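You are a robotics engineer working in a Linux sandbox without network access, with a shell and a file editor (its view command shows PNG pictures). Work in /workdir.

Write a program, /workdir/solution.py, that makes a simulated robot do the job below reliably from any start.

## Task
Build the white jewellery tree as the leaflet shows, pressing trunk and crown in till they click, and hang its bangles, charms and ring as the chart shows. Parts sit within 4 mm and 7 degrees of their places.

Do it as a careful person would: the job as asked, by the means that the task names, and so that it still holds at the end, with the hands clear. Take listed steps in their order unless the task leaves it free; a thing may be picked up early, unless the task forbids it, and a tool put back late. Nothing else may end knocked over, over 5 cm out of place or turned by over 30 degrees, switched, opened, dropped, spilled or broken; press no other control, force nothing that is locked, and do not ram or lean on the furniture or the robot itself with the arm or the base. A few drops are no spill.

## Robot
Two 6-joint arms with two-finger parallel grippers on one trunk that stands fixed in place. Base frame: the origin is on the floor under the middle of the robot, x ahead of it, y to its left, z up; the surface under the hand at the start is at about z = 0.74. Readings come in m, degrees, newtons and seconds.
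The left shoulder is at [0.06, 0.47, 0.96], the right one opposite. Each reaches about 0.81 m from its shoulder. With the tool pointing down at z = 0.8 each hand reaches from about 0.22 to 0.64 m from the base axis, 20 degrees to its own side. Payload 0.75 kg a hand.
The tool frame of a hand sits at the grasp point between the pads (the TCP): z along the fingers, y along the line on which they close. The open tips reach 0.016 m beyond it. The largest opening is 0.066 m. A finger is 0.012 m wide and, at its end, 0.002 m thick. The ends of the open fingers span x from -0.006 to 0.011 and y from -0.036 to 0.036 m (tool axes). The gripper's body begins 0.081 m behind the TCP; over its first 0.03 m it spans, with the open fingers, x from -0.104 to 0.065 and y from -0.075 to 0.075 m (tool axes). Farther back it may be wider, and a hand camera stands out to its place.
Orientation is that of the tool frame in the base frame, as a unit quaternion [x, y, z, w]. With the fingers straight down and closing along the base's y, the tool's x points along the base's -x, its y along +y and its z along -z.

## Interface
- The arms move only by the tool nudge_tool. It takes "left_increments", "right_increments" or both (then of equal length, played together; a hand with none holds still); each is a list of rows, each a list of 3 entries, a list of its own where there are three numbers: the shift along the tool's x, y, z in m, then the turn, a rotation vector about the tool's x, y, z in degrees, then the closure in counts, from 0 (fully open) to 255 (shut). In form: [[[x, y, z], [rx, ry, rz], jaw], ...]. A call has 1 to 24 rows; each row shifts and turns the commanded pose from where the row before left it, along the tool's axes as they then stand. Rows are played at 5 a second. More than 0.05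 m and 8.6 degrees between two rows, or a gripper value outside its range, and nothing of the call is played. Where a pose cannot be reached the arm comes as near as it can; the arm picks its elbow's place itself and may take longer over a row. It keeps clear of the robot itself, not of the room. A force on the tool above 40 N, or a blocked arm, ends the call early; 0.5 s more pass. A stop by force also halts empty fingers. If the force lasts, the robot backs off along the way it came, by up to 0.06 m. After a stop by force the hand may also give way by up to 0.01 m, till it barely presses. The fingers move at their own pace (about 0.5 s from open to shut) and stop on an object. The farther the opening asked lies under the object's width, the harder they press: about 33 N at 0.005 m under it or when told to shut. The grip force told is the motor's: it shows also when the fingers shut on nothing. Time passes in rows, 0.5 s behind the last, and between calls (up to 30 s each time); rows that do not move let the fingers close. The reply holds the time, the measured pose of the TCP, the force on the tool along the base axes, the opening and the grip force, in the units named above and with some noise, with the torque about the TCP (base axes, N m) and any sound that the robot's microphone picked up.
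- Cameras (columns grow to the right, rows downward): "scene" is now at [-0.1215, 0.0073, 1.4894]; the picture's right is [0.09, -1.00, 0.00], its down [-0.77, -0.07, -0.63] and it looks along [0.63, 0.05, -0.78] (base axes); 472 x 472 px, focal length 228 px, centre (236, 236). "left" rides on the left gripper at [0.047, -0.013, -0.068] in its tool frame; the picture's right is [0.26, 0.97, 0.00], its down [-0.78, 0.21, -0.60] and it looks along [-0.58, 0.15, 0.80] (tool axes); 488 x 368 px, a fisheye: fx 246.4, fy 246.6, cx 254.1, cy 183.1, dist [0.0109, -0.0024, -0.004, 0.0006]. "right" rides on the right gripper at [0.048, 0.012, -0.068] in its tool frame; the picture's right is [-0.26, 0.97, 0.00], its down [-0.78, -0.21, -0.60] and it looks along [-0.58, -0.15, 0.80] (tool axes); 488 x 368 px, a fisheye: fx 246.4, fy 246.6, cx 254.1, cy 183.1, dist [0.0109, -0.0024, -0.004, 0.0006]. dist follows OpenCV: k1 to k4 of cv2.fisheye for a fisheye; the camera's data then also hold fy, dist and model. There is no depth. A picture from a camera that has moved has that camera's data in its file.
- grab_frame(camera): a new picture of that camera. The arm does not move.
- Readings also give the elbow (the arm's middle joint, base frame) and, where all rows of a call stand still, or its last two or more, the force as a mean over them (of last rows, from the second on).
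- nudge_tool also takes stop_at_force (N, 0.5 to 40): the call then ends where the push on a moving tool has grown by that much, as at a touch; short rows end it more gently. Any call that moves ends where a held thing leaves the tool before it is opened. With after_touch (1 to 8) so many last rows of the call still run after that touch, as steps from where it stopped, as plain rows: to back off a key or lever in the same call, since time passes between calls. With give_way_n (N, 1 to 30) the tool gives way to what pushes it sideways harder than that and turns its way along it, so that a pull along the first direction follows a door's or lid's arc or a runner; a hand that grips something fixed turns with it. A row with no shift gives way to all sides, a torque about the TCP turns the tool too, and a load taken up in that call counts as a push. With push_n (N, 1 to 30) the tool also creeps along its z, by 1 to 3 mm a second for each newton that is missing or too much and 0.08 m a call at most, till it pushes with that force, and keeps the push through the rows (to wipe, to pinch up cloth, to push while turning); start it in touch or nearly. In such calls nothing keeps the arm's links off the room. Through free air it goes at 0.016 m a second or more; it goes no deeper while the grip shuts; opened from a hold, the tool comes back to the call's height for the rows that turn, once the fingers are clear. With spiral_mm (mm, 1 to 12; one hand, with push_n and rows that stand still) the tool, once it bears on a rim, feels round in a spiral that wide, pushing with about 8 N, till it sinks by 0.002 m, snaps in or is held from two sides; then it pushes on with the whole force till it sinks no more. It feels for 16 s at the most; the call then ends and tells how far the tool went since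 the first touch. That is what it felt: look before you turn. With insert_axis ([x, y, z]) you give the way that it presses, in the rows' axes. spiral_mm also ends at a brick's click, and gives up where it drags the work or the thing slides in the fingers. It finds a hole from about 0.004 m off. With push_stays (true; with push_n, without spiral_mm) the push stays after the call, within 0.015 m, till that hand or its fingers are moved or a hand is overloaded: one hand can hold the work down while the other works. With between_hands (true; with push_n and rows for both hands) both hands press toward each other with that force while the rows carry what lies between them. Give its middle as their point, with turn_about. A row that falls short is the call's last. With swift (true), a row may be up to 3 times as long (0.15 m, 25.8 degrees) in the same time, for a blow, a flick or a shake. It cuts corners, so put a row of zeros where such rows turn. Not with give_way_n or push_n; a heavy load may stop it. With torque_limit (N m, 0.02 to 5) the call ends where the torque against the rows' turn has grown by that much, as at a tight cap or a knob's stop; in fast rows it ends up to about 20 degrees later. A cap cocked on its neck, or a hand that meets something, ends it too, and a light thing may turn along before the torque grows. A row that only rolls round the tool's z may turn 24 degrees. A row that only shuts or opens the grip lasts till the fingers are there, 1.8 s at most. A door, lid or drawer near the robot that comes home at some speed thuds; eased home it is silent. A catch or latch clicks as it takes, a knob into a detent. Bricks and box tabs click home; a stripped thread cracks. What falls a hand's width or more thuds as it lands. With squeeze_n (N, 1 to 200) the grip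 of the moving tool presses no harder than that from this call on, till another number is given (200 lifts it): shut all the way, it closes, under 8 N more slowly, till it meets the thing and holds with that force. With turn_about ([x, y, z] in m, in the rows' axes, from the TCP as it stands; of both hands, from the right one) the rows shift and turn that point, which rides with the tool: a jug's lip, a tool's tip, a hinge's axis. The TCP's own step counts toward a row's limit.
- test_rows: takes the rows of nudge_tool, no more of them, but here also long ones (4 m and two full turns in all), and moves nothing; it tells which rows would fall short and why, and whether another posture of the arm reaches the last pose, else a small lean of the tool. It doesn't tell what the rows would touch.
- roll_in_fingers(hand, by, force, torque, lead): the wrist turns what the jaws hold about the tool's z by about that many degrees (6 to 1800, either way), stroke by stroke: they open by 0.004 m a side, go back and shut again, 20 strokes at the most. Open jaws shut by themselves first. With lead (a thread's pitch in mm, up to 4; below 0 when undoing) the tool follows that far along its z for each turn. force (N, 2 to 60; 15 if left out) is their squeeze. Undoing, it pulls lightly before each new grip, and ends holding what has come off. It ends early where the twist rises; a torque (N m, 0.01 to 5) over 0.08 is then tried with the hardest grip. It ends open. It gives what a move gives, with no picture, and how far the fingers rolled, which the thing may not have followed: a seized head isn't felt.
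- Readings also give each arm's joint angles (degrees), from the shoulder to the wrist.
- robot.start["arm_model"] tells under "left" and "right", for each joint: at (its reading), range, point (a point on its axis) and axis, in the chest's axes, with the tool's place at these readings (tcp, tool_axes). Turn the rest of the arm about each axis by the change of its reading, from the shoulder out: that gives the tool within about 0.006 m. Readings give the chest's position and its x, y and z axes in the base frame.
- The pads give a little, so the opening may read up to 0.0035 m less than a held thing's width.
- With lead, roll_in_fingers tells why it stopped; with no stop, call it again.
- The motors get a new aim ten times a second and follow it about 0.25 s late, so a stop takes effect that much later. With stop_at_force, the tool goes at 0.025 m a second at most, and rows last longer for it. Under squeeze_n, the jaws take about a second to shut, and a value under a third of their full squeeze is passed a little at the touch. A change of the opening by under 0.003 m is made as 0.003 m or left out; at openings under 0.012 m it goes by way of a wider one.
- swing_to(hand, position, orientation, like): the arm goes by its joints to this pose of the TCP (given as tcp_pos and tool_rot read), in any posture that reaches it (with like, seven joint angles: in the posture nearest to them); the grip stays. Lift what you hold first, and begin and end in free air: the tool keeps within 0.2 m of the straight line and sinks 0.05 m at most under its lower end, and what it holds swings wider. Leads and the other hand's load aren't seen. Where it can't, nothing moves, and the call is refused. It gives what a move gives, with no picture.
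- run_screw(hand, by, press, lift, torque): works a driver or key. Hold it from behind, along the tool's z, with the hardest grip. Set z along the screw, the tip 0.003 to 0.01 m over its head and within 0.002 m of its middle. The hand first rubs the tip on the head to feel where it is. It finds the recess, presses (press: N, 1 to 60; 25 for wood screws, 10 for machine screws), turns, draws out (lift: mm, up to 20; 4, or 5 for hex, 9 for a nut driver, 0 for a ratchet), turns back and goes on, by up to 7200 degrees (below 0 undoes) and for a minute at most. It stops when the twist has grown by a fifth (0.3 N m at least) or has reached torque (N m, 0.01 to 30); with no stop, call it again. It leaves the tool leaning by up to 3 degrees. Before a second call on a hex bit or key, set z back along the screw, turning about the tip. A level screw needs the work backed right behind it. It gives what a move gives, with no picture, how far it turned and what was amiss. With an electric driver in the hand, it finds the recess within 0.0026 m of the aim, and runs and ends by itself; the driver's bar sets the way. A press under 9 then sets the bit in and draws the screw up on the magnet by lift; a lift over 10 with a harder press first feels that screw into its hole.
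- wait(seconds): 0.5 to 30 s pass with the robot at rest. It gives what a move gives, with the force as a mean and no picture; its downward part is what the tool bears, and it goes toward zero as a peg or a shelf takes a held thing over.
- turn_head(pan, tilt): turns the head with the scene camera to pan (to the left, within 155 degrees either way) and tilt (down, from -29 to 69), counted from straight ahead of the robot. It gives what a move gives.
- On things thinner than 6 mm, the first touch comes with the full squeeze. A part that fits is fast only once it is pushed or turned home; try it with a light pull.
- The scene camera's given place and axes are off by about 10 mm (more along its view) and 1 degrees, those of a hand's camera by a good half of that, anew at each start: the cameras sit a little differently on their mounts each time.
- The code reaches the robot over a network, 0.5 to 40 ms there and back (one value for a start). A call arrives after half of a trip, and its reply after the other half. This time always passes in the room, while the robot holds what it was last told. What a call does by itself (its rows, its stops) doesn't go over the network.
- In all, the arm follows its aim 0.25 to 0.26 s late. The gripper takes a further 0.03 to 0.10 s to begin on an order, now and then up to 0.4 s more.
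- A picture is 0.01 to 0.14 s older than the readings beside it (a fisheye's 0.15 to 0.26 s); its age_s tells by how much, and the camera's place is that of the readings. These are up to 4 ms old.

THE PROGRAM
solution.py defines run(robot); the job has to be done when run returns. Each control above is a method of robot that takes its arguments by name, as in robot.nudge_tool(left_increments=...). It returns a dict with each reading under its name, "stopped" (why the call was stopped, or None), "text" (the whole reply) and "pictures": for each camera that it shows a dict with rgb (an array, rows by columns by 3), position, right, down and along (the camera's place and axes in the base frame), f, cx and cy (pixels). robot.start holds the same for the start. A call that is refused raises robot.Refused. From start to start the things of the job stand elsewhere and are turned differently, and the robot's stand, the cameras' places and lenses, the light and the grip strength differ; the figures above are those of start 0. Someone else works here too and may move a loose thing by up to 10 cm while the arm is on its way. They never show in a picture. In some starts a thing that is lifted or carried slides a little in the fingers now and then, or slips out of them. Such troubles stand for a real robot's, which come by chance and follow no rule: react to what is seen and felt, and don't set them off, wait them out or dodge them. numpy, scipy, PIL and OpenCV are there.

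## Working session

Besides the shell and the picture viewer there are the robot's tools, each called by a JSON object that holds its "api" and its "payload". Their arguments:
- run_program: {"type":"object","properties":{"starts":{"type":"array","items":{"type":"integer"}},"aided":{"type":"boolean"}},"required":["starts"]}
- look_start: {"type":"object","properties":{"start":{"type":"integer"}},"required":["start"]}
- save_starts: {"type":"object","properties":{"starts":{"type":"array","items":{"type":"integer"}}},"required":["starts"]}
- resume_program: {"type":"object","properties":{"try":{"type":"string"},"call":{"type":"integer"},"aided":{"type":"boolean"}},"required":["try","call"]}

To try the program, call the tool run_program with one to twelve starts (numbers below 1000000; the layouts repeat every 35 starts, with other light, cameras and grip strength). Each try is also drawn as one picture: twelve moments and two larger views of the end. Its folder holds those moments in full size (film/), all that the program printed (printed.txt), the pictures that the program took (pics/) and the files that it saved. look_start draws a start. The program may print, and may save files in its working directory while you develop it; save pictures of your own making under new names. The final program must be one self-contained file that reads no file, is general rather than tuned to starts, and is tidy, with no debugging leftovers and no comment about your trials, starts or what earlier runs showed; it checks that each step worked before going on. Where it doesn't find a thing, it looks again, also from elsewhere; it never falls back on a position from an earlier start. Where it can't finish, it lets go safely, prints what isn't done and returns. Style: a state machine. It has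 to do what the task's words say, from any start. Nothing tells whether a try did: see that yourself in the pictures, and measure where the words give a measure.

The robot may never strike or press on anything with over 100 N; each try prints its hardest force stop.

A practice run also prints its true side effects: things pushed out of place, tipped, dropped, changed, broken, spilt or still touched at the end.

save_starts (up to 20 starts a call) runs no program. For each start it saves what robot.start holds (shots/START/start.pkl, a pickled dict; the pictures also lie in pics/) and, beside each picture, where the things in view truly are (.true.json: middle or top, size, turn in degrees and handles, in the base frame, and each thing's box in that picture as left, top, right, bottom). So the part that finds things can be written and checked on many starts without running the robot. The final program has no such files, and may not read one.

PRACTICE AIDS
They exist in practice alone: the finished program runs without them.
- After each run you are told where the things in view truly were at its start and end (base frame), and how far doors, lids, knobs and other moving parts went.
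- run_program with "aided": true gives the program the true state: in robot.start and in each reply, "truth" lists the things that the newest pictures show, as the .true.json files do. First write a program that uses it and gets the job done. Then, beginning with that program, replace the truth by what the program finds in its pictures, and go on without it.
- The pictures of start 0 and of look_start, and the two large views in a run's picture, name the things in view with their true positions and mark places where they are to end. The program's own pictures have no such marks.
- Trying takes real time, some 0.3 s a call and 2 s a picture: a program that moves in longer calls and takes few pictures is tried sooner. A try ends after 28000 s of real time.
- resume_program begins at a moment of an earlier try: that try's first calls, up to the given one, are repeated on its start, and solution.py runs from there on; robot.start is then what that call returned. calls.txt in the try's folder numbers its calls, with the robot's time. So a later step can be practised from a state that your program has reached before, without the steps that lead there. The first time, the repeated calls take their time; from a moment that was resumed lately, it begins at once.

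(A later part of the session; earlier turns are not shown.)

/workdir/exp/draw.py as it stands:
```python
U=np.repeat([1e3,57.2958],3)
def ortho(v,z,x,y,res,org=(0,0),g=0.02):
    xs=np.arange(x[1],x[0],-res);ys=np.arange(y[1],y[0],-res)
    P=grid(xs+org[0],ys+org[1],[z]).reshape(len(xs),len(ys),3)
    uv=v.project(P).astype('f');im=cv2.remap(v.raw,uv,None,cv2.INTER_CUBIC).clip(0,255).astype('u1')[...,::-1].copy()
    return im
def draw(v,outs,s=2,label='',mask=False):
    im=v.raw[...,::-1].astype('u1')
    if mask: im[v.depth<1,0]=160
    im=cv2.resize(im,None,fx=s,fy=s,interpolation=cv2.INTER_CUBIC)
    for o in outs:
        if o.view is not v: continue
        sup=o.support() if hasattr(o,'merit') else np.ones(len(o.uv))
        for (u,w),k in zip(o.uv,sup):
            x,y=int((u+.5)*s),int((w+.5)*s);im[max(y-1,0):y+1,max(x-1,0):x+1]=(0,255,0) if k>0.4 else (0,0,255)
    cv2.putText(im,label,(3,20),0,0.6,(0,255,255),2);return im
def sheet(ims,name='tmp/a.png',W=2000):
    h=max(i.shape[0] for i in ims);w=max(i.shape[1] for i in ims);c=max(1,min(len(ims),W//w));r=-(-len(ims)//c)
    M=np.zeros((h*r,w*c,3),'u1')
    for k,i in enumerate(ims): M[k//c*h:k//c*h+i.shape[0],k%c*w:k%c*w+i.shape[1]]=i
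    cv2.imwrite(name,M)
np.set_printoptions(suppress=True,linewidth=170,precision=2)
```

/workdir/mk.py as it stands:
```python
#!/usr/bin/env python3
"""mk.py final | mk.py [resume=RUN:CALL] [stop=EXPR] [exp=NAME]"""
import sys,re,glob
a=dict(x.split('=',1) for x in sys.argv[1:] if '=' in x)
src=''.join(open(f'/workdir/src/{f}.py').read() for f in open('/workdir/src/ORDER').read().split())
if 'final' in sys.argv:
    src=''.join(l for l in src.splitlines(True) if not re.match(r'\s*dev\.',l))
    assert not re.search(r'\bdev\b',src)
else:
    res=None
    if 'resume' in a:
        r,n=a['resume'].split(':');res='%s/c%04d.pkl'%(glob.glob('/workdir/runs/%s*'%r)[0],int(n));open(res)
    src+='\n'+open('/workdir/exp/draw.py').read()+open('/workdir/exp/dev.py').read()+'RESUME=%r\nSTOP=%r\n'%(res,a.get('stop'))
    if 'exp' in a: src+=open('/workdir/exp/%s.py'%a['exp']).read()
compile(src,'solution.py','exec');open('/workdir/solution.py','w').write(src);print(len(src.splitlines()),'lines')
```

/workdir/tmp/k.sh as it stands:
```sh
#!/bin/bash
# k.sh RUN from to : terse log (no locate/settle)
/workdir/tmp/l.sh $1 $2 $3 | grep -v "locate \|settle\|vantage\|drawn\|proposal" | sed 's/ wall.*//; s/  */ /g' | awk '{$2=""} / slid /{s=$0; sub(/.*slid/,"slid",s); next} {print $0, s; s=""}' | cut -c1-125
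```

View /workdir/tmp/a.png

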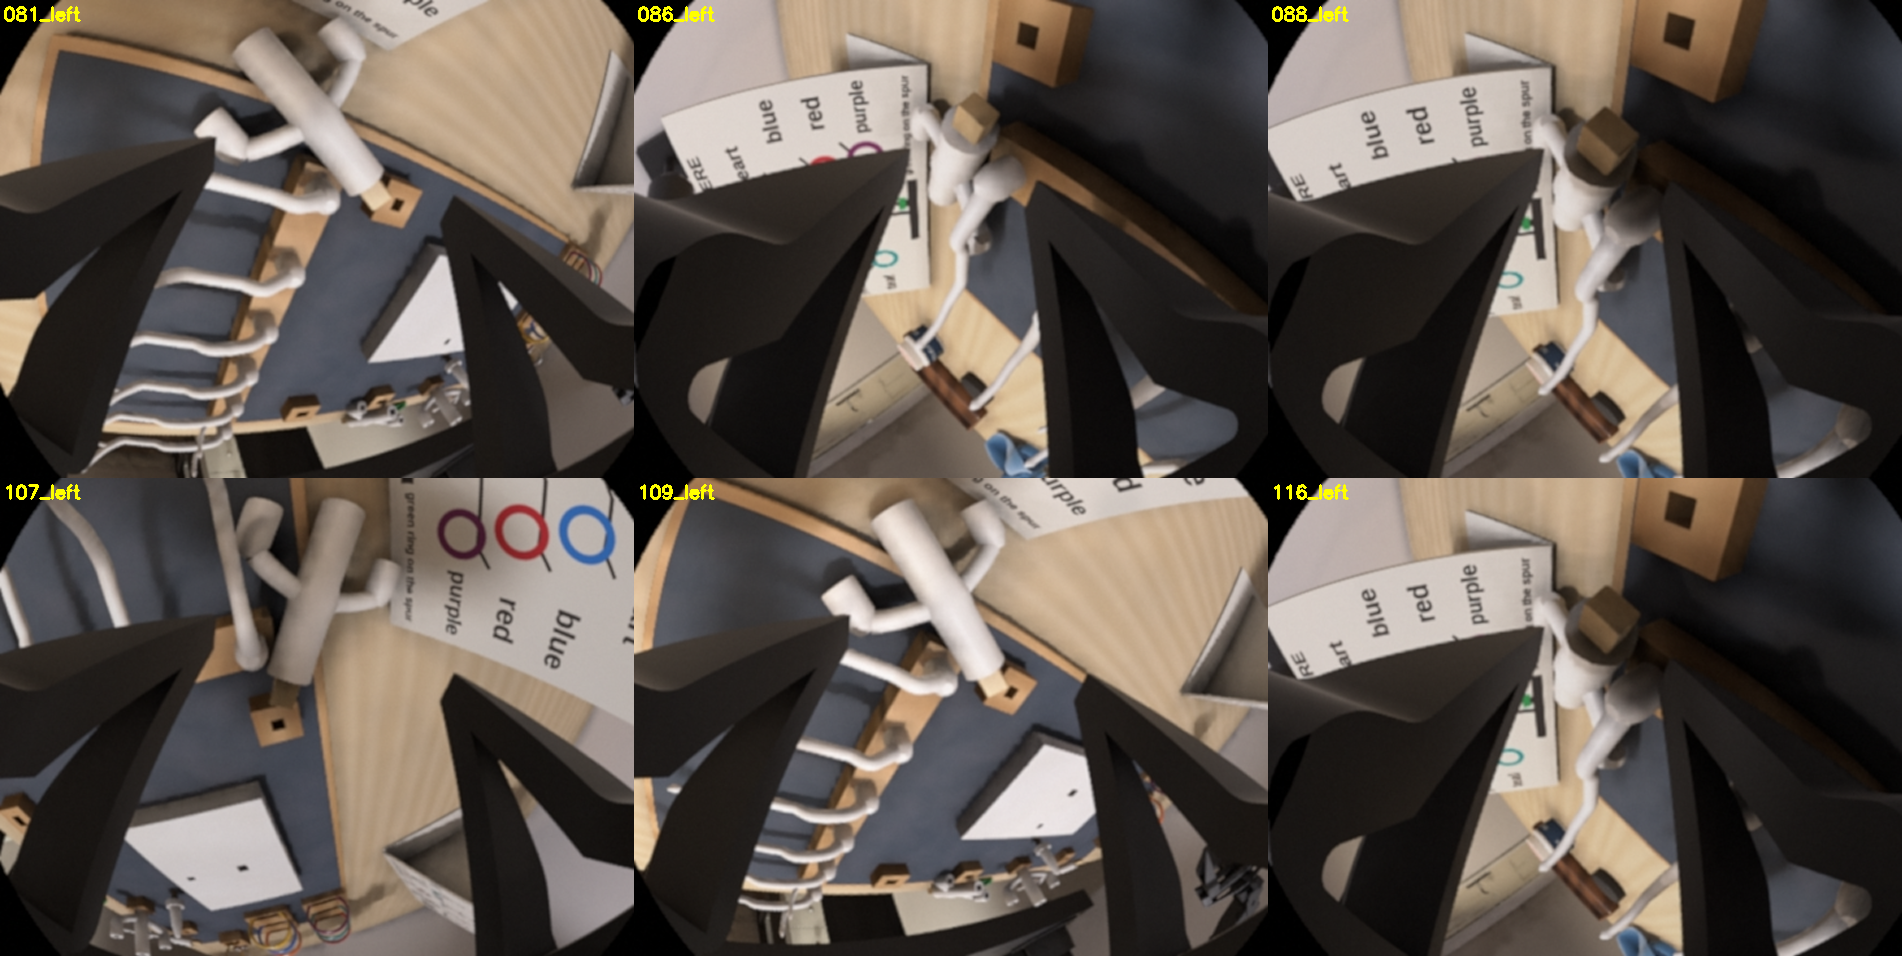

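```bash
cd /workdir && ./mk.py "stop=sum(p.times_given_up for p in job.scene.parts)>4 or dev.clock>4200" && wc -l solution.py && df -h /workdir | tail -1 && du -sh runs
```

```text
3043 lines
3043 solution.py
/dev/vda        252G  3.0G   79G   4% /
1.4G	runs
```

{"api": "run_program", "payload": {"starts": [112,90,97,98,99,100,101,103,125,147]}}

```text
start 112: the program ran to its end; ended at 4014 s after 2150 calls; force stops 0; side effects: none; picture: runs/029_start112/film.png
truly, at the start (base frame, m): long bough middle [0.391, 0.281, 0.789], turned 90.0 degrees; purple resin bangle middle [0.625, -0.215, 0.783], turned 0.0 degrees; long bough middle [0.438, 0.281, 0.789], turned 90.0 degrees; teal resin bangle middle [0.625, -0.267, 0.783], turned 0.0 degrees; medium bough middle [0.485, 0.272, 0.789], turned 90.0 degrees; red resin bangle middle [0.625, -0.319, 0.783], turned 0.0 degrees; medium bough middle [0.532, 0.272, 0.789], turned 90.0 degrees; yellow resin bangle middle [0.533, -0.215, 0.783], turned 0.0 degrees; short bough middle [0.578, 0.263, 0.79], turned 90.0 degrees; blue resin bangle middle [0.533, -0.267, 0.783], turned 0.0 degrees; short bough middle [0.625, 0.263, 0.79], turned 90.0 degrees; orange resin bangle middle [0.533, -0.319, 0.783], turned 0.0 degrees; heart hoop charm middle [0.443, -0.3, 0.781], turned 0.0 degrees; square hoop charm middle [0.443, -0.345, 0.781], turned 0.0 degrees; ring spur middle [0.45, -0.07, 0.781], turned -6.0 degrees; green resin ring middle [0.322, -0.076, 0.745], turned -14.0 degrees
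truly, at the end (base frame, m): long bough middle [0.604, -0.093, 0.869], turned -65.0 degrees; purple resin bangle middle [0.611, -0.105, 0.844], turned 23.0 degrees; long bough middle [0.519, 0.096, 0.869], turned 115.0 degrees; teal resin bangle middle [0.512, 0.108, 0.843], turned 24.0 degrees; medium bough middle [0.521, -0.084, 0.945], turned -114.0 degrees; red resin bangle middle [0.521, -0.089, 0.919], turned -24.0 degrees; medium bough middle [0.602, 0.087, 0.945], turned 66.0 degrees; yellow resin bangle middle [0.602, 0.092, 0.92], turned 161.0 degrees; short bough middle [0.595, -0.077, 1.005], turned -66.0 degrees; blue resin bangle middle [0.595, -0.076, 0.98], turned 24.0 degrees; short bough middle [0.528, 0.079, 1.005], turned 114.0 degrees; orange resin bangle middle [0.529, 0.078, 0.98], turned 26.0 degrees; heart hoop charm middle [0.537, -0.041, 1.035], turned -29.0 degrees; square hoop charm middle [0.585, 0.045, 1.035], turned -29.0 degrees; ring spur middle [0.507, 0.001, 0.788], turned -4.0 degrees; green resin ring middle [0.507, -0.001, 0.785], turned 46.0 degrees
pick: the left arm is held up
pick: the left arm is held up
pick: the left arm is held up
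pick: the left arm is held up
pick: the left arm is held up
survey: the long trunk is nowhere to be seen
pick: the left arm is held up
pick: the left arm is held up
pick: the left arm is held up
pick: the left arm is held up
pick: the left arm is held up
pick: the left arm is held up
survey: the long trunk is nowhere to be seen
pick: the left arm is held up
pick: the left arm is held up
pick: the left arm is held up
pick: the left arm is held up
pick: the left arm is held up
pick: the left arm is held up
pick: the green ring is not where it was
The tree is built and hung.

start 90: the program ran to its end; ended at 2483 s after 1461 calls; force stops 0; side effects: none; picture: runs/029_start90/film.png
truly, at the start (base frame, m): long bough middle [0.341, 0.281, 0.789], turned 90.0 degrees; purple resin bangle middle [0.575, -0.215, 0.783], turned 0.0 degrees; long bough middle [0.388, 0.281, 0.789], turned 90.0 degrees; teal resin bangle middle [0.575, -0.267, 0.783], turned 0.0 degrees; medium bough middle [0.435, 0.272, 0.789], turned 90.0 degrees; red resin bangle middle [0.575, -0.319, 0.783], turned 0.0 degrees; medium bough middle [0.482, 0.272, 0.789], turned 90.0 degrees; yellow resin bangle middle [0.483, -0.215, 0.783], turned 0.0 degrees; short bough middle [0.528, 0.263, 0.79], turned 90.0 degrees; blue resin bangle middle [0.483, -0.267, 0.783], turned 0.0 degrees; short bough middle [0.575, 0.263, 0.79], turned 90.0 degrees; orange resin bangle middle [0.483, -0.319, 0.783], turned 0.0 degrees; heart hoop charm middle [0.393, -0.3, 0.781], turned 0.0 degrees; square hoop charm middle [0.393, -0.345, 0.781], turned 0.0 degrees; ring spur middle [0.622, 0.101, 0.77], turned 33.0 degrees; green resin ring middle [0.271, -0.103, 0.745], turned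 6.0 degrees
truly, at the end (base frame, m): long bough middle [0.551, -0.095, 0.869], turned -66.0 degrees; purple resin bangle middle [0.559, -0.109, 0.844], turned 20.0 degrees; long bough middle [0.469, 0.095, 0.869], turned 114.0 degrees; teal resin bangle middle [0.463, 0.109, 0.843], turned 25.0 degrees; medium bough middle [0.468, -0.085, 0.945], turned -116.0 degrees; red resin bangle middle [0.466, -0.091, 0.919], turned -26.0 degrees; medium bough middle [0.552, 0.085, 0.945], turned 64.0 degrees; yellow resin bangle middle [0.553, 0.089, 0.92], turned 155.0 degrees; short bough middle [0.543, -0.078, 1.005], turned -68.0 degrees; blue resin bangle middle [0.542, -0.077, 0.98], turned 24.0 degrees; short bough middle [0.477, 0.079, 1.005], turned 112.0 degrees; orange resin bangle middle [0.478, 0.076, 0.98], turned 20.0 degrees; heart hoop charm middle [0.485, -0.042, 1.035], turned -31.0 degrees; square hoop charm middle [0.535, 0.041, 1.035], turned 148.0 degrees; ring spur middle [0.455, 0.0, 0.788], turned 86.0 degrees; green resin ring middle [0.454, 0.001, 0.785], turned -88.0 degrees
pick: the green ring is not where it was
pick: the left arm is held up
pick: the green ring is not where it was
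The tree is built and hung.

start 97: the program ran to its end; ended at 2945 s after 1869 calls; force stops 0; side effects: none; picture: runs/029_start97/film.png
truly, at the start (base frame, m): long bough middle [0.341, 0.331, 0.789], turned 90.0 degrees; purple resin bangle middle [0.575, -0.165, 0.783], turned 0.0 degrees; long bough middle [0.388, 0.331, 0.789], turned 90.0 degrees; teal resin bangle middle [0.575, -0.217, 0.783], turned 0.0 degrees; medium bough middle [0.435, 0.322, 0.789], turned 90.0 degrees; red resin bangle middle [0.575, -0.269, 0.783], turned 0.0 degrees; medium bough middle [0.482, 0.322, 0.789], turned 90.0 degrees; yellow resin bangle middle [0.483, -0.165, 0.783], turned 0.0 degrees; short bough middle [0.528, 0.313, 0.79], turned 90.0 degrees; blue resin bangle middle [0.483, -0.217, 0.783], turned 0.0 degrees; short bough middle [0.575, 0.313, 0.79], turned 90.0 degrees; orange resin bangle middle [0.483, -0.269, 0.783], turned 0.0 degrees; heart hoop charm middle [0.393, -0.25, 0.781], turned 0.0 degrees; square hoop charm middle [0.393, -0.295, 0.781], turned 0.0 degrees; ring spur middle [0.647, 0.097, 0.77], turned 40.0 degrees; green resin ring middle [0.571, -0.307, 0.756], turned -85.0 degrees
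truly, at the end (base frame, m): long bough middle [0.552, -0.046, 0.869], turned -66.0 degrees; purple resin bangle middle [0.557, -0.056, 0.844], turned 23.0 degrees; long bough middle [0.469, 0.145, 0.869], turned 114.0 degrees; teal resin bangle middle [0.462, 0.157, 0.843], turned -149.0 degrees; medium bough middle [0.467, -0.035, 0.945], turned -116.0 degrees; red resin bangle middle [0.467, -0.038, 0.919], turned -25.0 degrees; medium bough middle [0.554, 0.134, 0.945], turned 64.0 degrees; yellow resin bangle middle [0.555, 0.138, 0.92], turned 151.0 degrees; short bough middle [0.542, -0.029, 1.005], turned -68.0 degrees; blue resin bangle middle [0.541, -0.029, 0.98], turned 23.0 degrees; short bough middle [0.479, 0.129, 1.005], turned 112.0 degrees; orange resin bangle middle [0.48, 0.127, 0.98], turned 18.0 degrees; heart hoop charm middle [0.485, 0.008, 1.035], turned -31.0 degrees; square hoop charm middle [0.536, 0.09, 1.035], turned 148.0 degrees; ring spur middle [0.455, 0.049, 0.788], turned 90.0 degrees; green resin ring middle [0.454, 0.049, 0.785], turned -152.0 degrees
inspect: stopped in row 6 (left hand): the held thing left the tool; the commanded pose is now the measured one
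insert: the long trunk does not go in
insert: the long trunk does not go in
inspect: something has fallen
inspect: a move of the right arm was refused: it found no way there; nothing moved
The tree is built and hung.

start 98: the program ran to its end; ended at 2386 s after 1466 calls; force stops 0; side effects: none; picture: runs/029_start98/film.png
truly, at the start (base frame, m): long bough middle [0.391, 0.231, 0.789], turned 90.0 degrees; purple resin bangle middle [0.625, -0.265, 0.783], turned 0.0 degrees; long bough middle [0.438, 0.231, 0.789], turned 90.0 degrees; teal resin bangle middle [0.625, -0.317, 0.783], turned 0.0 degrees; medium bough middle [0.485, 0.222, 0.789], turned 90.0 degrees; red resin bangle middle [0.625, -0.369, 0.783], turned 0.0 degrees; medium bough middle [0.532, 0.222, 0.789], turned 90.0 degrees; yellow resin bangle middle [0.533, -0.265, 0.783], turned 0.0 degrees; short bough middle [0.578, 0.213, 0.79], turned 90.0 degrees; blue resin bangle middle [0.533, -0.317, 0.783], turned 0.0 degrees; short bough middle [0.625, 0.213, 0.79], turned 90.0 degrees; orange resin bangle middle [0.533, -0.369, 0.783], turned 0.0 degrees; heart hoop charm middle [0.443, -0.35, 0.781], turned 0.0 degrees; square hoop charm middle [0.443, -0.395, 0.781], turned 0.0 degrees; green resin ring middle [0.633, -0.223, 0.756], turned 63.0 degrees; long trunk piece middle [0.439, 0.113, 0.768], turned 45.0 degrees
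truly, at the end (base frame, m): long bough middle [0.603, -0.144, 0.869], turned -65.0 degrees; purple resin bangle middle [0.61, -0.157, 0.844], turned 24.0 degrees; long bough middle [0.518, 0.045, 0.869], turned 115.0 degrees; teal resin bangle middle [0.511, 0.059, 0.843], turned 26.0 degrees; medium bough middle [0.519, -0.135, 0.945], turned -115.0 degrees; red resin bangle middle [0.518, -0.14, 0.92], turned -26.0 degrees; medium bough middle [0.602, 0.035, 0.945], turned 65.0 degrees; yellow resin bangle middle [0.602, 0.039, 0.92], turned -1.0 degrees; short bough middle [0.593, -0.128, 1.005], turned -68.0 degrees; blue resin bangle middle [0.592, -0.128, 0.98], turned 25.0 degrees; short bough middle [0.528, 0.029, 1.005], turned 112.0 degrees; orange resin bangle middle [0.528, 0.029, 0.98], turned 23.0 degrees; heart hoop charm middle [0.535, -0.092, 1.035], turned -31.0 degrees; square hoop charm middle [0.586, -0.007, 1.035], turned 149.0 degrees; ring spur middle [0.506, -0.05, 0.788], turned -2.0 degrees; green resin ring middle [0.507, -0.05, 0.785], turned 137.0 degrees
The tree is built and hung.

start 99: the program ran to its end; ended at 2198 s after 1350 calls; force stops 0; side effects: none; picture: runs/029_start99/film.png
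truly, at the start (base frame, m): long bough middle [0.341, 0.281, 0.789], turned 90.0 degrees; purple resin bangle middle [0.575, -0.215, 0.783], turned 0.0 degrees; long bough middle [0.388, 0.281, 0.789], turned 90.0 degrees; teal resin bangle middle [0.575, -0.267, 0.783], turned 0.0 degrees; medium bough middle [0.435, 0.272, 0.789], turned 90.0 degrees; red resin bangle middle [0.575, -0.319, 0.783], turned 0.0 degrees; medium bough middle [0.482, 0.272, 0.789], turned 90.0 degrees; yellow resin bangle middle [0.483, -0.215, 0.783], turned 0.0 degrees; short bough middle [0.528, 0.263, 0.79], turned 90.0 degrees; blue resin bangle middle [0.483, -0.267, 0.783], turned 0.0 degrees; short bough middle [0.575, 0.263, 0.79], turned 90.0 degrees; orange resin bangle middle [0.483, -0.319, 0.783], turned 0.0 degrees; heart hoop charm middle [0.393, -0.3, 0.781], turned 0.0 degrees; square hoop charm middle [0.393, -0.345, 0.781], turned 0.0 degrees; ring spur middle [0.64, 0.096, 0.77], turned -22.0 degrees; green resin ring middle [0.338, -0.44, 0.745], turned -165.0 degrees
truly, at the end (base frame, m): long bough middle [0.552, -0.096, 0.869], turned -66.0 degrees; purple resin bangle middle [0.558, -0.108, 0.844], turned 22.0 degrees; long bough middle [0.471, 0.095, 0.869], turned 114.0 degrees; teal resin bangle middle [0.465, 0.107, 0.844], turned 22.0 degrees; medium bough middle [0.469, -0.085, 0.945], turned -116.0 degrees; red resin bangle middle [0.468, -0.087, 0.919], turned -23.0 degrees; medium bough middle [0.555, 0.084, 0.945], turned 64.0 degrees; yellow resin bangle middle [0.556, 0.089, 0.92], turned 136.0 degrees; short bough middle [0.543, -0.079, 1.005], turned -68.0 degrees; blue resin bangle middle [0.543, -0.077, 0.98], turned 20.0 degrees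; short bough middle [0.48, 0.079, 1.005], turned 112.0 degrees; orange resin bangle middle [0.481, 0.076, 0.98], turned 18.0 degrees; heart hoop charm middle [0.487, -0.042, 1.035], turned 149.0 degrees; square hoop charm middle [0.536, 0.04, 1.035], turned -32.0 degrees; long trunk piece middle [0.512, 0.0, 0.81], turned 90.0 degrees; medium trunk piece middle [0.512, 0.0, 0.893], turned -90.0 degrees
The tree is built and hung.

start 100: the program ran to its end; ended at 2748 s after 1736 calls; force stops 0; side effects: none; picture: runs/029_start100/film.png
truly, at the start (base frame, m): long bough middle [0.391, 0.231, 0.789], turned 90.0 degrees; purple resin bangle middle [0.625, -0.265, 0.783], turned 0.0 degrees; long bough middle [0.438, 0.231, 0.789], turned 90.0 degrees; teal resin bangle middle [0.625, -0.317, 0.783], turned 0.0 degrees; medium bough middle [0.485, 0.222, 0.789], turned 90.0 degrees; red resin bangle middle [0.625, -0.369, 0.783], turned 0.0 degrees; medium bough middle [0.532, 0.222, 0.789], turned 90.0 degrees; yellow resin bangle middle [0.533, -0.265, 0.783], turned 0.0 degrees; short bough middle [0.578, 0.213, 0.79], turned 90.0 degrees; blue resin bangle middle [0.533, -0.317, 0.783], turned 0.0 degrees; short bough middle [0.625, 0.213, 0.79], turned 90.0 degrees; orange resin bangle middle [0.533, -0.369, 0.783], turned 0.0 degrees; heart hoop charm middle [0.443, -0.35, 0.781], turned 0.0 degrees; square hoop charm middle [0.443, -0.395, 0.781], turned 0.0 degrees; ring spur middle [0.671, -0.099, 0.77], turned -112.0 degrees; long trunk piece middle [0.356, 0.088, 0.763], turned -15.0 degrees
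truly, at the end (base frame, m): long bough middle [0.603, -0.145, 0.869], turned -65.0 degrees; purple resin bangle middle [0.61, -0.157, 0.843], turned 25.0 degrees; long bough middle [0.519, 0.044, 0.869], turned 115.0 degrees; teal resin bangle middle [0.512, 0.057, 0.843], turned 25.0 degrees; medium bough middle [0.519, -0.136, 0.945], turned -115.0 degrees; red resin bangle middle [0.518, -0.141, 0.92], turned -24.0 degrees; medium bough middle [0.603, 0.034, 0.945], turned 65.0 degrees; yellow resin bangle middle [0.603, 0.038, 0.92], turned 158.0 degrees; short bough middle [0.594, -0.129, 1.005], turned -67.0 degrees; blue resin bangle middle [0.593, -0.127, 0.98], turned 25.0 degrees; short bough middle [0.528, 0.028, 1.005], turned 113.0 degrees; orange resin bangle middle [0.529, 0.026, 0.98], turned 22.0 degrees; heart hoop charm middle [0.537, -0.094, 1.035], turned -30.0 degrees; square hoop charm middle [0.586, -0.008, 1.035], turned 150.0 degrees; ring spur middle [0.506, -0.05, 0.788], turned -90.0 degrees; green resin ring middle [0.506, -0.051, 0.785], turned -172.0 degrees
insert: the medium trunk does not go in
insert: the medium left bough has turned too far in the fingers
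insert: the medium left bough does not go in
bring: the right arm has fallen short
The tree is built and hung.

start 101: the program ran to its end; ended at 2435 s after 1506 calls; force stops 0; side effects: none; picture: runs/029_start101/film.png
truly, at the start (base frame, m): long bough middle [0.341, 0.281, 0.789], turned 90.0 degrees; purple resin bangle middle [0.575, -0.215, 0.783], turned 0.0 degrees; long bough middle [0.388, 0.281, 0.789], turned 90.0 degrees; teal resin bangle middle [0.575, -0.267, 0.783], turned 0.0 degrees; medium bough middle [0.435, 0.272, 0.789], turned 90.0 degrees; red resin bangle middle [0.575, -0.319, 0.783], turned 0.0 degrees; medium bough middle [0.482, 0.272, 0.789], turned 90.0 degrees; yellow resin bangle middle [0.483, -0.215, 0.783], turned 0.0 degrees; short bough middle [0.528, 0.263, 0.79], turned 90.0 degrees; blue resin bangle middle [0.483, -0.267, 0.783], turned 0.0 degrees; short bough middle [0.575, 0.263, 0.79], turned 90.0 degrees; orange resin bangle middle [0.483, -0.319, 0.783], turned 0.0 degrees; heart hoop charm middle [0.393, -0.3, 0.781], turned 0.0 degrees; square hoop charm middle [0.393, -0.345, 0.781], turned 0.0 degrees; ring spur middle [0.297, 0.26, 0.781], turned 159.0 degrees; green resin ring middle [0.269, -0.1, 0.745], turned 101.0 degrees
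truly, at the end (base frame, m): long bough middle [0.551, -0.095, 0.869], turned -66.0 degrees; purple resin bangle middle [0.559, -0.108, 0.843], turned 25.0 degrees; long bough middle [0.468, 0.095, 0.869], turned 114.0 degrees; teal resin bangle middle [0.461, 0.107, 0.844], turned 24.0 degrees; medium bough middle [0.469, -0.085, 0.945], turned -115.0 degrees; red resin bangle middle [0.468, -0.09, 0.92], turned -24.0 degrees; medium bough middle [0.55, 0.085, 0.945], turned 65.0 degrees; yellow resin bangle middle [0.551, 0.09, 0.919], turned 13.0 degrees; short bough middle [0.543, -0.078, 1.005], turned -67.0 degrees; blue resin bangle middle [0.542, -0.076, 0.98], turned 23.0 degrees; short bough middle [0.476, 0.078, 1.005], turned 113.0 degrees; orange resin bangle middle [0.477, 0.077, 0.98], turned 24.0 degrees; heart hoop charm middle [0.485, -0.042, 1.035], turned -30.0 degrees; square hoop charm middle [0.533, 0.041, 1.035], turned 150.0 degrees; ring spur middle [0.454, 0.0, 0.788], turned -90.0 degrees; green resin ring middle [0.455, 0.0, 0.785], turned -112.0 degrees
insert: the long right bough does not go in
draw: the short left bough does not come out
pick: the green ring is not where it was
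pick: the right arm is held up
The tree is built and hung.

start 103: the program ran to its end; ended at 2307 s after 1456 calls; force stops 0; side effects: none; picture: runs/029_start103/film.png
truly, at the start (base frame, m): long bough middle [0.391, 0.331, 0.789], turned 90.0 degrees; purple resin bangle middle [0.625, -0.165, 0.783], turned 0.0 degrees; long bough middle [0.438, 0.331, 0.789], turned 90.0 degrees; teal resin bangle middle [0.625, -0.217, 0.783], turned 0.0 degrees; medium bough middle [0.485, 0.322, 0.789], turned 90.0 degrees; red resin bangle middle [0.625, -0.269, 0.783], turned 0.0 degrees; medium bough middle [0.532, 0.322, 0.789], turned 90.0 degrees; yellow resin bangle middle [0.533, -0.165, 0.783], turned 0.0 degrees; short bough middle [0.578, 0.313, 0.79], turned 90.0 degrees; blue resin bangle middle [0.533, -0.217, 0.783], turned 0.0 degrees; short bough middle [0.625, 0.313, 0.79], turned 90.0 degrees; orange resin bangle middle [0.533, -0.269, 0.783], turned 0.0 degrees; heart hoop charm middle [0.443, -0.25, 0.781], turned 0.0 degrees; square hoop charm middle [0.443, -0.295, 0.781], turned 0.0 degrees; ring spur middle [0.66, 0.196, 0.781], turned 141.0 degrees; green resin ring middle [0.448, -0.393, 0.745], turned -139.0 degrees
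truly, at the end (base frame, m): long bough middle [0.601, -0.046, 0.869], turned -66.0 degrees; purple resin bangle middle [0.608, -0.058, 0.844], turned 25.0 degrees; long bough middle [0.52, 0.145, 0.869], turned 114.0 degrees; teal resin bangle middle [0.513, 0.157, 0.843], turned -149.0 degrees; medium bough middle [0.518, -0.035, 0.945], turned -116.0 degrees; red resin bangle middle [0.517, -0.04, 0.919], turned -22.0 degrees; medium bough middle [0.604, 0.134, 0.945], turned 64.0 degrees; yellow resin bangle middle [0.604, 0.138, 0.919], turned 159.0 degrees; short bough middle [0.592, -0.03, 1.005], turned -68.0 degrees; blue resin bangle middle [0.591, -0.029, 0.98], turned 20.0 degrees; short bough middle [0.529, 0.128, 1.005], turned 112.0 degrees; orange resin bangle middle [0.53, 0.127, 0.98], turned 19.0 degrees; heart hoop charm middle [0.536, 0.008, 1.035], turned -31.0 degrees; square hoop charm middle [0.586, 0.091, 1.035], turned 148.0 degrees; ring spur middle [0.505, 0.05, 0.788], turned -90.0 degrees; green resin ring middle [0.506, 0.05, 0.785], turned 154.0 degrees
The tree is built and hung.

start 125: the program ran to its end; ended at 2290 s after 1387 calls; force stops 0; side effects: none; picture: runs/029_start125/film.png
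truly, at the start (base frame, m): long bough middle [0.341, 0.281, 0.789], turned 90.0 degrees; purple resin bangle middle [0.575, -0.215, 0.783], turned 0.0 degrees; long bough middle [0.388, 0.281, 0.789], turned 90.0 degrees; teal resin bangle middle [0.575, -0.267, 0.783], turned 0.0 degrees; medium bough middle [0.435, 0.272, 0.789], turned 90.0 degrees; red resin bangle middle [0.575, -0.319, 0.783], turned 0.0 degrees; medium bough middle [0.482, 0.272, 0.789], turned 90.0 degrees; yellow resin bangle middle [0.483, -0.215, 0.783], turned 0.0 degrees; short bough middle [0.528, 0.263, 0.79], turned 90.0 degrees; blue resin bangle middle [0.483, -0.267, 0.783], turned 0.0 degrees; short bough middle [0.575, 0.263, 0.79], turned 90.0 degrees; orange resin bangle middle [0.483, -0.319, 0.783], turned 0.0 degrees; heart hoop charm middle [0.393, -0.3, 0.781], turned 0.0 degrees; square hoop charm middle [0.393, -0.345, 0.781], turned 0.0 degrees; ring spur middle [0.622, 0.101, 0.77], turned 33.0 degrees; green resin ring middle [0.27, -0.103, 0.745], turned 6.0 degrees
truly, at the end (base frame, m): long bough middle [0.55, -0.096, 0.869], turned -66.0 degrees; purple resin bangle middle [0.557, -0.108, 0.844], turned 23.0 degrees; long bough middle [0.47, 0.095, 0.869], turned 114.0 degrees; teal resin bangle middle [0.463, 0.107, 0.844], turned 22.0 degrees; medium bough middle [0.466, -0.084, 0.945], turned -117.0 degrees; red resin bangle middle [0.465, -0.088, 0.919], turned -26.0 degrees; medium bough middle [0.553, 0.084, 0.945], turned 63.0 degrees; yellow resin bangle middle [0.554, 0.09, 0.919], turned 160.0 degrees; short bough middle [0.541, -0.079, 1.005], turned -69.0 degrees; blue resin bangle middle [0.541, -0.079, 0.98], turned 23.0 degrees; short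 bough middle [0.479, 0.079, 1.005], turned 111.0 degrees; orange resin bangle middle [0.48, 0.078, 0.98], turned 23.0 degrees; heart hoop charm middle [0.484, -0.041, 1.035], turned -32.0 degrees; square hoop charm middle [0.536, 0.041, 1.035], turned 148.0 degrees; ring spur middle [0.455, 0.0, 0.788], turned 90.0 degrees; green resin ring middle [0.454, -0.001, 0.785], turned 80.0 degrees
bring: the right arm has fallen short
The tree is built and hung.

start 147: the program ran to its end; ended at 3766 s after 1426 calls; force stops 1, the hardest at 44 N; side effects: jt trunk medium on the floor; jt crown on the floor; jt ring on the floor; picture: runs/029_start147/film.png
truly, at the start (base frame, m): long bough middle [0.391, 0.281, 0.789], turned 90.0 degrees; purple resin bangle middle [0.625, -0.215, 0.783], turned 0.0 degrees; long bough middle [0.438, 0.281, 0.789], turned 90.0 degrees; teal resin bangle middle [0.625, -0.267, 0.783], turned 0.0 degrees; medium bough middle [0.485, 0.272, 0.789], turned 90.0 degrees; red resin bangle middle [0.625, -0.319, 0.783], turned 0.0 degrees; medium bough middle [0.532, 0.272, 0.789], turned 90.0 degrees; yellow resin bangle middle [0.533, -0.215, 0.783], turned 0.0 degrees; short bough middle [0.578, 0.263, 0.79], turned 90.0 degrees; blue resin bangle middle [0.533, -0.267, 0.783], turned 0.0 degrees; short bough middle [0.625, 0.263, 0.79], turned 90.0 degrees; orange resin bangle middle [0.533, -0.319, 0.783], turned 0.0 degrees; ring spur middle [0.45, -0.07, 0.781], turned -6.0 degrees; green resin ring middle [0.322, -0.077, 0.745], turned -14.0 degrees; long trunk piece middle [0.658, 0.23, 0.768], turned 155.0 degrees; medium trunk piece middle [0.345, 0.014, 0.763], turned 84.0 degrees
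truly, at the end (base frame, m): long bough middle [0.291, 0.158, 0.789], turned 91.0 degrees; purple resin bangle middle [0.532, -0.335, 0.783], turned 1.0 degrees; long bough middle [0.338, 0.158, 0.789], turned 91.0 degrees; teal resin bangle middle [0.532, -0.387, 0.783], turned 1.0 degrees; medium bough middle [0.385, 0.15, 0.789], turned 91.0 degrees; red resin bangle middle [0.534, -0.439, 0.783], turned 1.0 degrees; medium bough middle [0.433, 0.151, 0.789], turned 91.0 degrees; yellow resin bangle middle [0.439, -0.336, 0.783], turned 0.0 degrees; short bough middle [0.478, 0.142, 0.79], turned 91.0 degrees; blue resin bangle middle [0.441, -0.388, 0.784], turned 1.0 degrees; orange resin bangle middle [0.442, -0.44, 0.783], turned 1.0 degrees; heart hoop charm middle [0.35, -0.423, 0.781], turned 1.0 degrees; square hoop charm middle [0.352, -0.468, 0.781], turned 1.0 degrees; ring spur middle [0.33, -0.13, 0.76], turned 139.0 degrees; long trunk piece middle [0.664, 0.192, 0.751], turned 141.0 degrees; medium trunk piece middle [0.363, 0.14, 0.01], turned 97.0 degrees
draw: the left arm is held up
inspect: something has fallen
survey: the long trunk is nowhere to be seen
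survey: the long trunk is nowhere to be seen
survey: the long trunk is nowhere to be seen
survey: the long trunk is nowhere to be seen
survey: the long trunk is nowhere to be seen
survey: the long trunk is nowhere to be seen
survey: the long trunk is nowhere to be seen
survey: the long trunk is nowhere to be seen
survey: the long trunk is nowhere to be seen
survey: the long trunk is nowhere to be seen
survey: the long trunk is nowhere to be seen
survey: the long trunk is nowhere to be seen
survey: the long trunk is nowhere to be seen
survey: the long trunk is nowhere to be seen
survey: the long trunk is nowhere to be seen
survey: the long trunk is nowhere to be seen
survey: the long trunk is nowhere to be seen
survey: stopped in row 18 (right hand): the force on the tool passed its limit at 44 N (the readings are from after the stop); the commanded pose is now the measured one
survey: the right arm is held up
survey: stopped in row 10 (right hand): the arm was blocked; the commanded pose is now the measured one
survey: stopped in row 6 (right hand): the arm was blocked (hand on something outside); the commanded pose is now the measured one
survey: stopped in row 8 (right hand): the arm was blocked (hand on something outside); the commanded pose is now the measured one
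pick: no hand can take the spur
survey: the right arm is held up
pick: no hand can take the spur
pick: no hand can take the spur
survey: stopped in row 8 (right hand): the arm was blocked (hand on something outside); the commanded pose is now the measured one
pick: no hand can take the spur
```

```bash
cd /workdir; cat tmp/k.sh; cat tmp/l.sh; cat tmp/q.py; head -c 9000 runs/029_start147/out.txt
```

```text
#!/bin/bash
# l.sh RUN [from to] : compact log
f=$(ls -d /workdir/runs/$1*|head -1)/out.txt
if [ -z "$2" ]; then grep -vE "locate .* True|locate camera .* w [0-9]{1,2} |proposal|settle|stay|travel|arm_model|stops so far|CHOOSE|===== VERIFY|===== INSPECT|===== BRING" $f | cut -c1-170
else awk -v a=$2 -v b=$3 '($1+0>=a && $1+0<=b)' $f | grep -vE "arm_model|stay|travel|BEGIN|REPLY \{'stops" | cut -c1-170; fi
exec(open('tmp/lib.py').read())
run,hand,a,b=sys.argv[1],sys.argv[2],int(sys.argv[3]),int(sys.argv[4])
for e in entries(run):
    if e['n']>b: break
    r=e['rep']
    if e['n']>=a and e['name']!='grab_frame' and not isinstance(r,str):
        print(e['n'],e['name'][:5],len(e['args'].get(hand+'_increments',[])),np.array(r[hand+'_tcp_pos'])*1e3,deg(read_joints(hand,r)),r[hand+'_contact_force'],r[hand+'_ft_torque'],r[hand+'_opening'],r.get('stopped') or '')
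   0    0.0 REPLY {'arm_model': {'left': {'at': [23.59, 1.29, 0.0, 100.34, -0.08, 78.99, 23.46], 'range': [[-175.0, 175.0], [-104.0, 70.0], [0.0, 0.0], [2.0, 178.0], [-175.0, 175.0], [-105.0, 126.0], [-175.0, 175.0]], 'point': [[0.06, 0.47, -0.0481], [0.06, 0.47, 0.0], [0.06, 0.47, 0.0], [0.1207, 0.4435, 0.2986], [0.
   0    0.0 ===== BEGIN  wall 0 cpu 1 mem 92
   2    3.6 stay left [ -6. -20.  95.   0.  80.   0.] [-0.08 -0.11  0.08  0.03 -0.12 -0.09] [-1. -1. -1.] [-0.15 -1.45 -0.93] miss 0.5
   4    8.5 stay right [ -6. -20.  95.   0.  80.   0.] [ 0.09  0.08  0.11 -0.2   0.02  0.3 ] [-1. -1.  1.] [-0.15 -1.45  0.12] miss 1.3
   5    8.5 tray [519.33   4.29 740.  ]
   5    8.5 sign 0.65183145 [ 781.33 -320.    744.      0.      0.     16.  ]
   5    8.5 sign 0.7433137 [725.33 320.   744.     0.     0.     0.  ]
   6   12.3 stay left [ 0.  8. 90.  0. 92.  0.] [ 0.03 -0.17  0.11  0.01 -0.1  -0.1 ] [ 1.  1. -1.] [ 0.15 -0.1  -0.83] miss 0.6
  12   17.0 mount [-2.06  3.68 13.1  -0.22 -0.29 -0.25]
  13   20.3 stay right [ 0.  8. 90.  0. 92.  0.] [ 0.06 -0.02 -0.32 -0.02  0.1   0.09] [ 1.  1. -1.] [ 0.15 -0.1  -0.83] miss 2.0
  19   24.9 mount [-4.24  3.42 21.77  0.53 -0.27  0.23]
  19   24.9 ===== SURVEY  wall 28 cpu 4 mem 198
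  19   24.9 vantage left 3.1
  20   28.6 stay left [29.46 17.81 82.99 15.35 81.09 -8.58] [ 0.02  0.15 -0.3  -0.27  0.36  0.07] [ 1.  1. -1.] [ 0.15 -0.17 -0.85] miss 0.7
  21   28.6 locate camera blur 17.5 share 0.82 w 327 True  [ 8.58 11.67  3.52 -1.14 -1.35 -1.75] [0.43 0.72 0.19 0.11 0.07 0.07] | 0.78/251 0.94/76
  21   28.6 vantage left 2.0
  22   34.0 stay left [  8.53  49.51  46.41  44.97  75.14 102.3 ] [-0.02 -0.07  0.12 -0.35  0.17 -0.08] [-1.  1. -1.] [-0.15 -0.33 -0.9 ] miss 1.5
  23   34.0 locate camera blur 2.8 share 0.75 w 367 True  [ 0.7  -1.26  1.34 -0.39 -0.33 -0.26] [0.47 0.37 0.25 0.07 0.09 0.05] | 0.70/287 0.94/81
  23   34.0 vantage left 3.9
  24   38.3 stay left [ 6.29 19.58 91.76 25.33 92.7  -3.05] [-0.02  0.09 -0.   -0.12 -0.24  0.27] [-1. -1.  1.] [-0.15 -2.14  0.17] miss 1.4
  25   38.3 locate camera blur 1.5 share 0.73 w 272 True  [ 0.57 -0.72  0.09 -0.09 -0.1   0.09] [0.41 0.59 0.26 0.09 0.07 0.04] | 0.73/267 0.95/5
  25   38.3 vantage left 3.0
  26   43.2 stay left [ 40.87  47.12  44.38 -15.71  58.85 139.99] [ 0.09 -0.23  0.41  0.19  0.14 -0.07] [ 1.  1. -1.] [ 0.15 -0.34 -0.96] miss 2.2
  27   43.2 locate camera blur 1.4 share 0.81 w 254 True  [ 0.07 -0.49  0.61 -0.17 -0.09 -0.08] [0.5  0.41 0.33 0.08 0.11 0.06] | 0.73/174 0.97/80
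  27   43.2 vantage left 2.4
  28   48.3 stay left [ 62.36   6.9  101.66 -19.69  85.09  42.72] [-0.04  0.22 -0.14  0.31 -0.28 -0.13] [ 1. -1.  1.] [ 0.15 -1.91  0.16] miss 2.2
  29   48.3 locate camera blur 1.0 share 0.84 w 202 True  [ 0.05 -0.23 -0.3   0.04 -0.02  0.08] [0.6  0.59 0.37 0.09 0.09 0.05] | 0.81/159 0.95/43
  29   48.3 vantage left 3.2
  30   50.8 stay left [ 72.23  14.01  95.98 -22.    67.66  77.45] [-0.11 -0.02 -0.01  0.29  0.12 -0.25] [ 1.  1. -1.] [ 0.15 -0.14 -0.85] miss 0.6
  31   50.8 locate camera blur 0.7 share 0.72 w 313 True  [ 0.23  0.33 -0.39  0.09 -0.06 -0.02] [0.46 0.39 0.26 0.06 0.07 0.04] | 0.68/267 0.95/46
  31   50.8 vantage left 7.4
  32   54.4 stay left [ 41.84  45.54  44.11 -15.94  60.47 117.77] [-0.04 -0.54  0.81  0.02 -0.25 -0.15] [-1.  1. -1.] [-0.15 -0.34 -0.96] miss 1.9
  33   54.4 locate camera blur 0.8 share 0.84 w 195 True  [ 0.02 -0.43  0.12 -0.04 -0.01 -0.08] [0.52 0.41 0.33 0.08 0.1  0.08] | 0.73/107 0.97/87
  33   54.4 vantage right 1.3
  34   56.9 stay right [-18.77  16.82  91.9   23.46  94.96  -0.18] [ 0.14 -0.26  0.07 -0.38 -0.25 -0.11] [-1.  1.  1.] [-0.15 -0.12  0.16] miss 0.7
  35   56.9 locate camera blur 17.1 share 0.84 w 260 True  [18.34 13.99 -0.    3.35  0.09  4.89] [0.51 0.73 0.66 0.12 0.09 0.05] | 0.82/215 0.98/45
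  35   56.9 vantage right 1.7
  36   61.1 stay right [ 19.2   18.75  89.54  23.66  46.01 117.87] [ 0.01 -0.04 -0.32 -0.24  0.21 -0.05] [ 1.  1. -1.] [ 0.15 -0.2  -0.93] miss 2.0
  37   61.1 locate camera blur 4.8 share 0.79 w 379 True  [ 2.69 -0.87 -1.82 -0.07  0.3   0.07] [0.41 0.46 0.18 0.09 0.08 0.03] | 0.74/312 0.99/68
  37   61.1 vantage right 1.0
  38   64.0 stay right [ 19.22  31.11  66.99 -21.83  61.08 144.21] [-0.06  0.07 -0.38  0.23  0.23  0.01] [ 0.  1. -1.] [ 0.   -0.27 -0.93] miss 1.4
  39   64.0 locate camera blur 1.4 share 0.78 w 149 True  [ 0.56 -0.19  0.22 -0.05  0.06  0.23] [0.52 0.63 0.5  0.13 0.13 0.1 ] | 0.78/149 0.00/0
  39   64.0 vantage right 1.9
  40   69.4 stay right [22.5  15.69 92.82 20.95 82.23  0.33] [-0.    0.3   0.15 -0.31 -0.13  0.09] [ 1. -1.  1.] [ 0.15 -2.14  0.15] miss 3.3
  41   69.4 locate camera blur 1.1 share 0.82 w 290 True  [ 0.2  -0.57 -0.04 -0.14 -0.03  0.02] [0.41 0.44 0.22 0.08 0.07 0.04] | 0.78/234 0.97/56
  41   69.4 vantage right 2.8
  43   77.2 stay right [  45.19   38.82   61.7   -37.19   53.03 -161.21] [-0.09 -0.06 -0.21  0.29 -0.01 -0.27] [ 1.  1. -1.] [ 0.15 -0.31 -0.95] miss 1.7
  44   77.2 locate camera blur 1.1 share 0.84 w 384 True  [-0.37 -0.03  0.5   0.02  0.01 -0.05] [0.28 0.37 0.17 0.08 0.05 0.03] | 0.80/285 0.98/99
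  44   77.2 vantage right 2.0
  47   89.6 stay right [-15.68  45.19  48.72  36.67  72.68 118.53] [-0.04  0.2  -0.47 -0.36  0.17  0.09] [-1.  1. -1.] [-0.15 -0.32 -0.92] miss 1.5
  48   89.6 locate camera blur 1.0 share 0.82 w 232 True  [-0.49  0.16  0.58 -0.11 -0.   -0.05] [0.32 0.63 0.71 0.1  0.06 0.06] | 0.78/190 0.98/42
  48   89.6 vantage right 2.1
  49   94.9 stay right [ 63.93  17.8   86.21 -12.37  86.81  80.45] [ 0.08  0.19 -0.05  0.16 -0.04  0.16] [ 1. -1.  1.] [ 0.15 -2.21  0.15] miss 1.7
  50   94.9 locate camera blur 0.9 share 0.74 w 246 True  [-0.55 -0.35  0.47 -0.09 -0.02 -0.08] [0.57 0.53 0.34 0.08 0.09 0.06] | 0.73/239 0.98/7
  50   94.9 vantage right 4.0
  51  100.2 stay right [ 23.05  46.42  49.    21.48  46.71 155.48] [-0.03 -0.11 -0.09 -0.06  0.2  -0.17] [-1.  1. -1.] [-0.15 -0.35 -0.98] miss 1.6
  52  100.2 locate camera blur 0.8 share 0.83 w 318 True  [ 0.39  0.34  0.78 -0.   -0.04 -0.06] [0.33 0.35 0.2  0.07 0.05 0.04] | 0.80/267 0.98/51
  52  100.2 vantage right 1.7
  54  106.5 stay right [ 27.86  22.66  91.46 -15.07 104.18  30.34] [ 0.    0.33 -0.11  0.34 -0.29 -0.01] [ 1. -1.  1.] [ 0.15 -2.11  0.18] miss 2.9
  55  106.5 locate camera blur 0.9 share 0.91 w 109 True  [-0.3  -0.41  0.07  0.08 -0.1   0.08] [0.55 0.49 0.53 0.11 0.13 0.08] | 0.91/109 0.00/0
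  55  106.5 vantage right 4.7
  57  113.6 stay right [  25.13   46.49   52.44  -47.04   63.31 -146.41] [ 0.08  0.02 -0.07  0.25  0.06  0.24] [-1.  1. -1.] [-0.15 -0.33 -0.93] miss 1.4
  58  113.6 locate camera blur 0.8 share 0.83 w 128 True  [-0.35  0.08  0.19  0.06  0.03  0.  ] [0.53 0.51 0.49 0.12 0.13 0.08] | 0.83/128 0.00/0
  58  113.6 vantage right 2.8
  59  117.7 stay right [  62.97   38.05   50.47  -20.34  103.73 -100.9 ] [-0.13  0.03 -0.    0.18 -0.36 -0.1 ] [ 1. -1. -1.] [ 0.15 -2.64 -0.83] miss 1.5
  60  117.7 locate camera blur 0.9 share 0.86 w 162 True  [-0.38  0.35 -0.02  0.01  0.07  0.06] [0.45 0.55 0.43 0.11 0.09 0.05] | 0.79/102 0.98/60
  60  117.7 vantage right 6.1
  61  122.8 stay right [  41.13   46.72   48.78  -28.78   46.47 -145.08] [-0.05 -0.01  0.23  0.31  0.24 -0.1 ] [-1.  1.  1.] [-0.15 -0.35  0.1 ] miss 2.8
  62  122.8 locate camera blur 0.8 share 0.85 w 236 True  [ 0.25 -0.07  0.49 -0.02 -0.18 -0.1 ] [0.34 0.43 0.24 0.1  0.06 0.04] | 0.78/144 0.97/92
  62  122.8 views 19 [array([0.96, 0.99, 1.06]), array([0.96, 0.99, 1.06])]
  62  122.8 locate camera blur 14.7 share 0.88 w 274 True  [13.75 -8.95  0.   -0.   -0.    0.9 ] [0.08 0.13 0.   0.   0.   0.04] |
  62  122.8 locate camera blur 10.0 share 0.62 w 315 True  [ 0.79  4.83  0.    0.   -0.    0.18] [0.11 0.13 0.   0.   0.   0.07] |
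  62  122.8 locate long trunk blur 2.4 share 0.10 w 394 False  [-2.35 -2.73  1.61  2.45 -0.17  2.01] [0.5  0.43 0.23 0.32 0.42 0.39] |
  62  122.8 locate medium trunk blur 1.3 share 0.21 w 260 False  [ 0.44 -1.24 -1.27  0.71  0.75 -0.9 ] [0.49 0.47 0.22 0.44 0.5  0.53] |
  62  122.8 locate short trunk blur 1.5 share 0.78 w 267 True  [-0.13  0.09  0.42  0.14  0.24  0.11] [0.18 0.22 0.17 0.26 0.25 0.17] |
  62  122.8 locate crown blur 2.9 share 0.10 w 361 False  [ 4.46  1.41 -0.68  0.99 -0.99 -6.88] [0.33 0.39 0.3  0.31 0.32 0.18] |
  62  122.8 locate long right bough blur 2.8 share 0.78 w 259 True  [ 0.41  0.35 -0.04  0.6  -0.11  0.13] [0.17 0.17 0.29 0.21 0.4  0.11] |
  62  122.8 locate long left bough blur 2.7 share 0.75 w 271 True  [-0.02  0.24  0.48  0.52  0.07  0.1 ] [0.2  0.19 0.29 0.25 0.42 0.13] |
  62  122.8 locate medium right bough blur 2.5 share 0.74 w 281 True  [-0.23 -0.05  0.82 -0.12 -0.29 -0.  ] [0.19 0.2  0.24 0.17 0.55 0.19] |
  62  122.8 locate medium left bough blur 2.2 share 0.74 w 257 True  [-0.35 -0.12  0.51 -0.09  0.13  0.2 ] [0.2  0.2  0.23 0.17 0.62 0.2 ] |
  62  122.8 locate short right bough blur 2.0 share 0.75 w 228 True  [-0.31 -0.04  0.29  0.15 -0.24  0.13] [0.19 0.23 0.25 0.23 0.65 0.28] |
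  62  122.8 loccat: tmp/k.sh: No such file or directory
```

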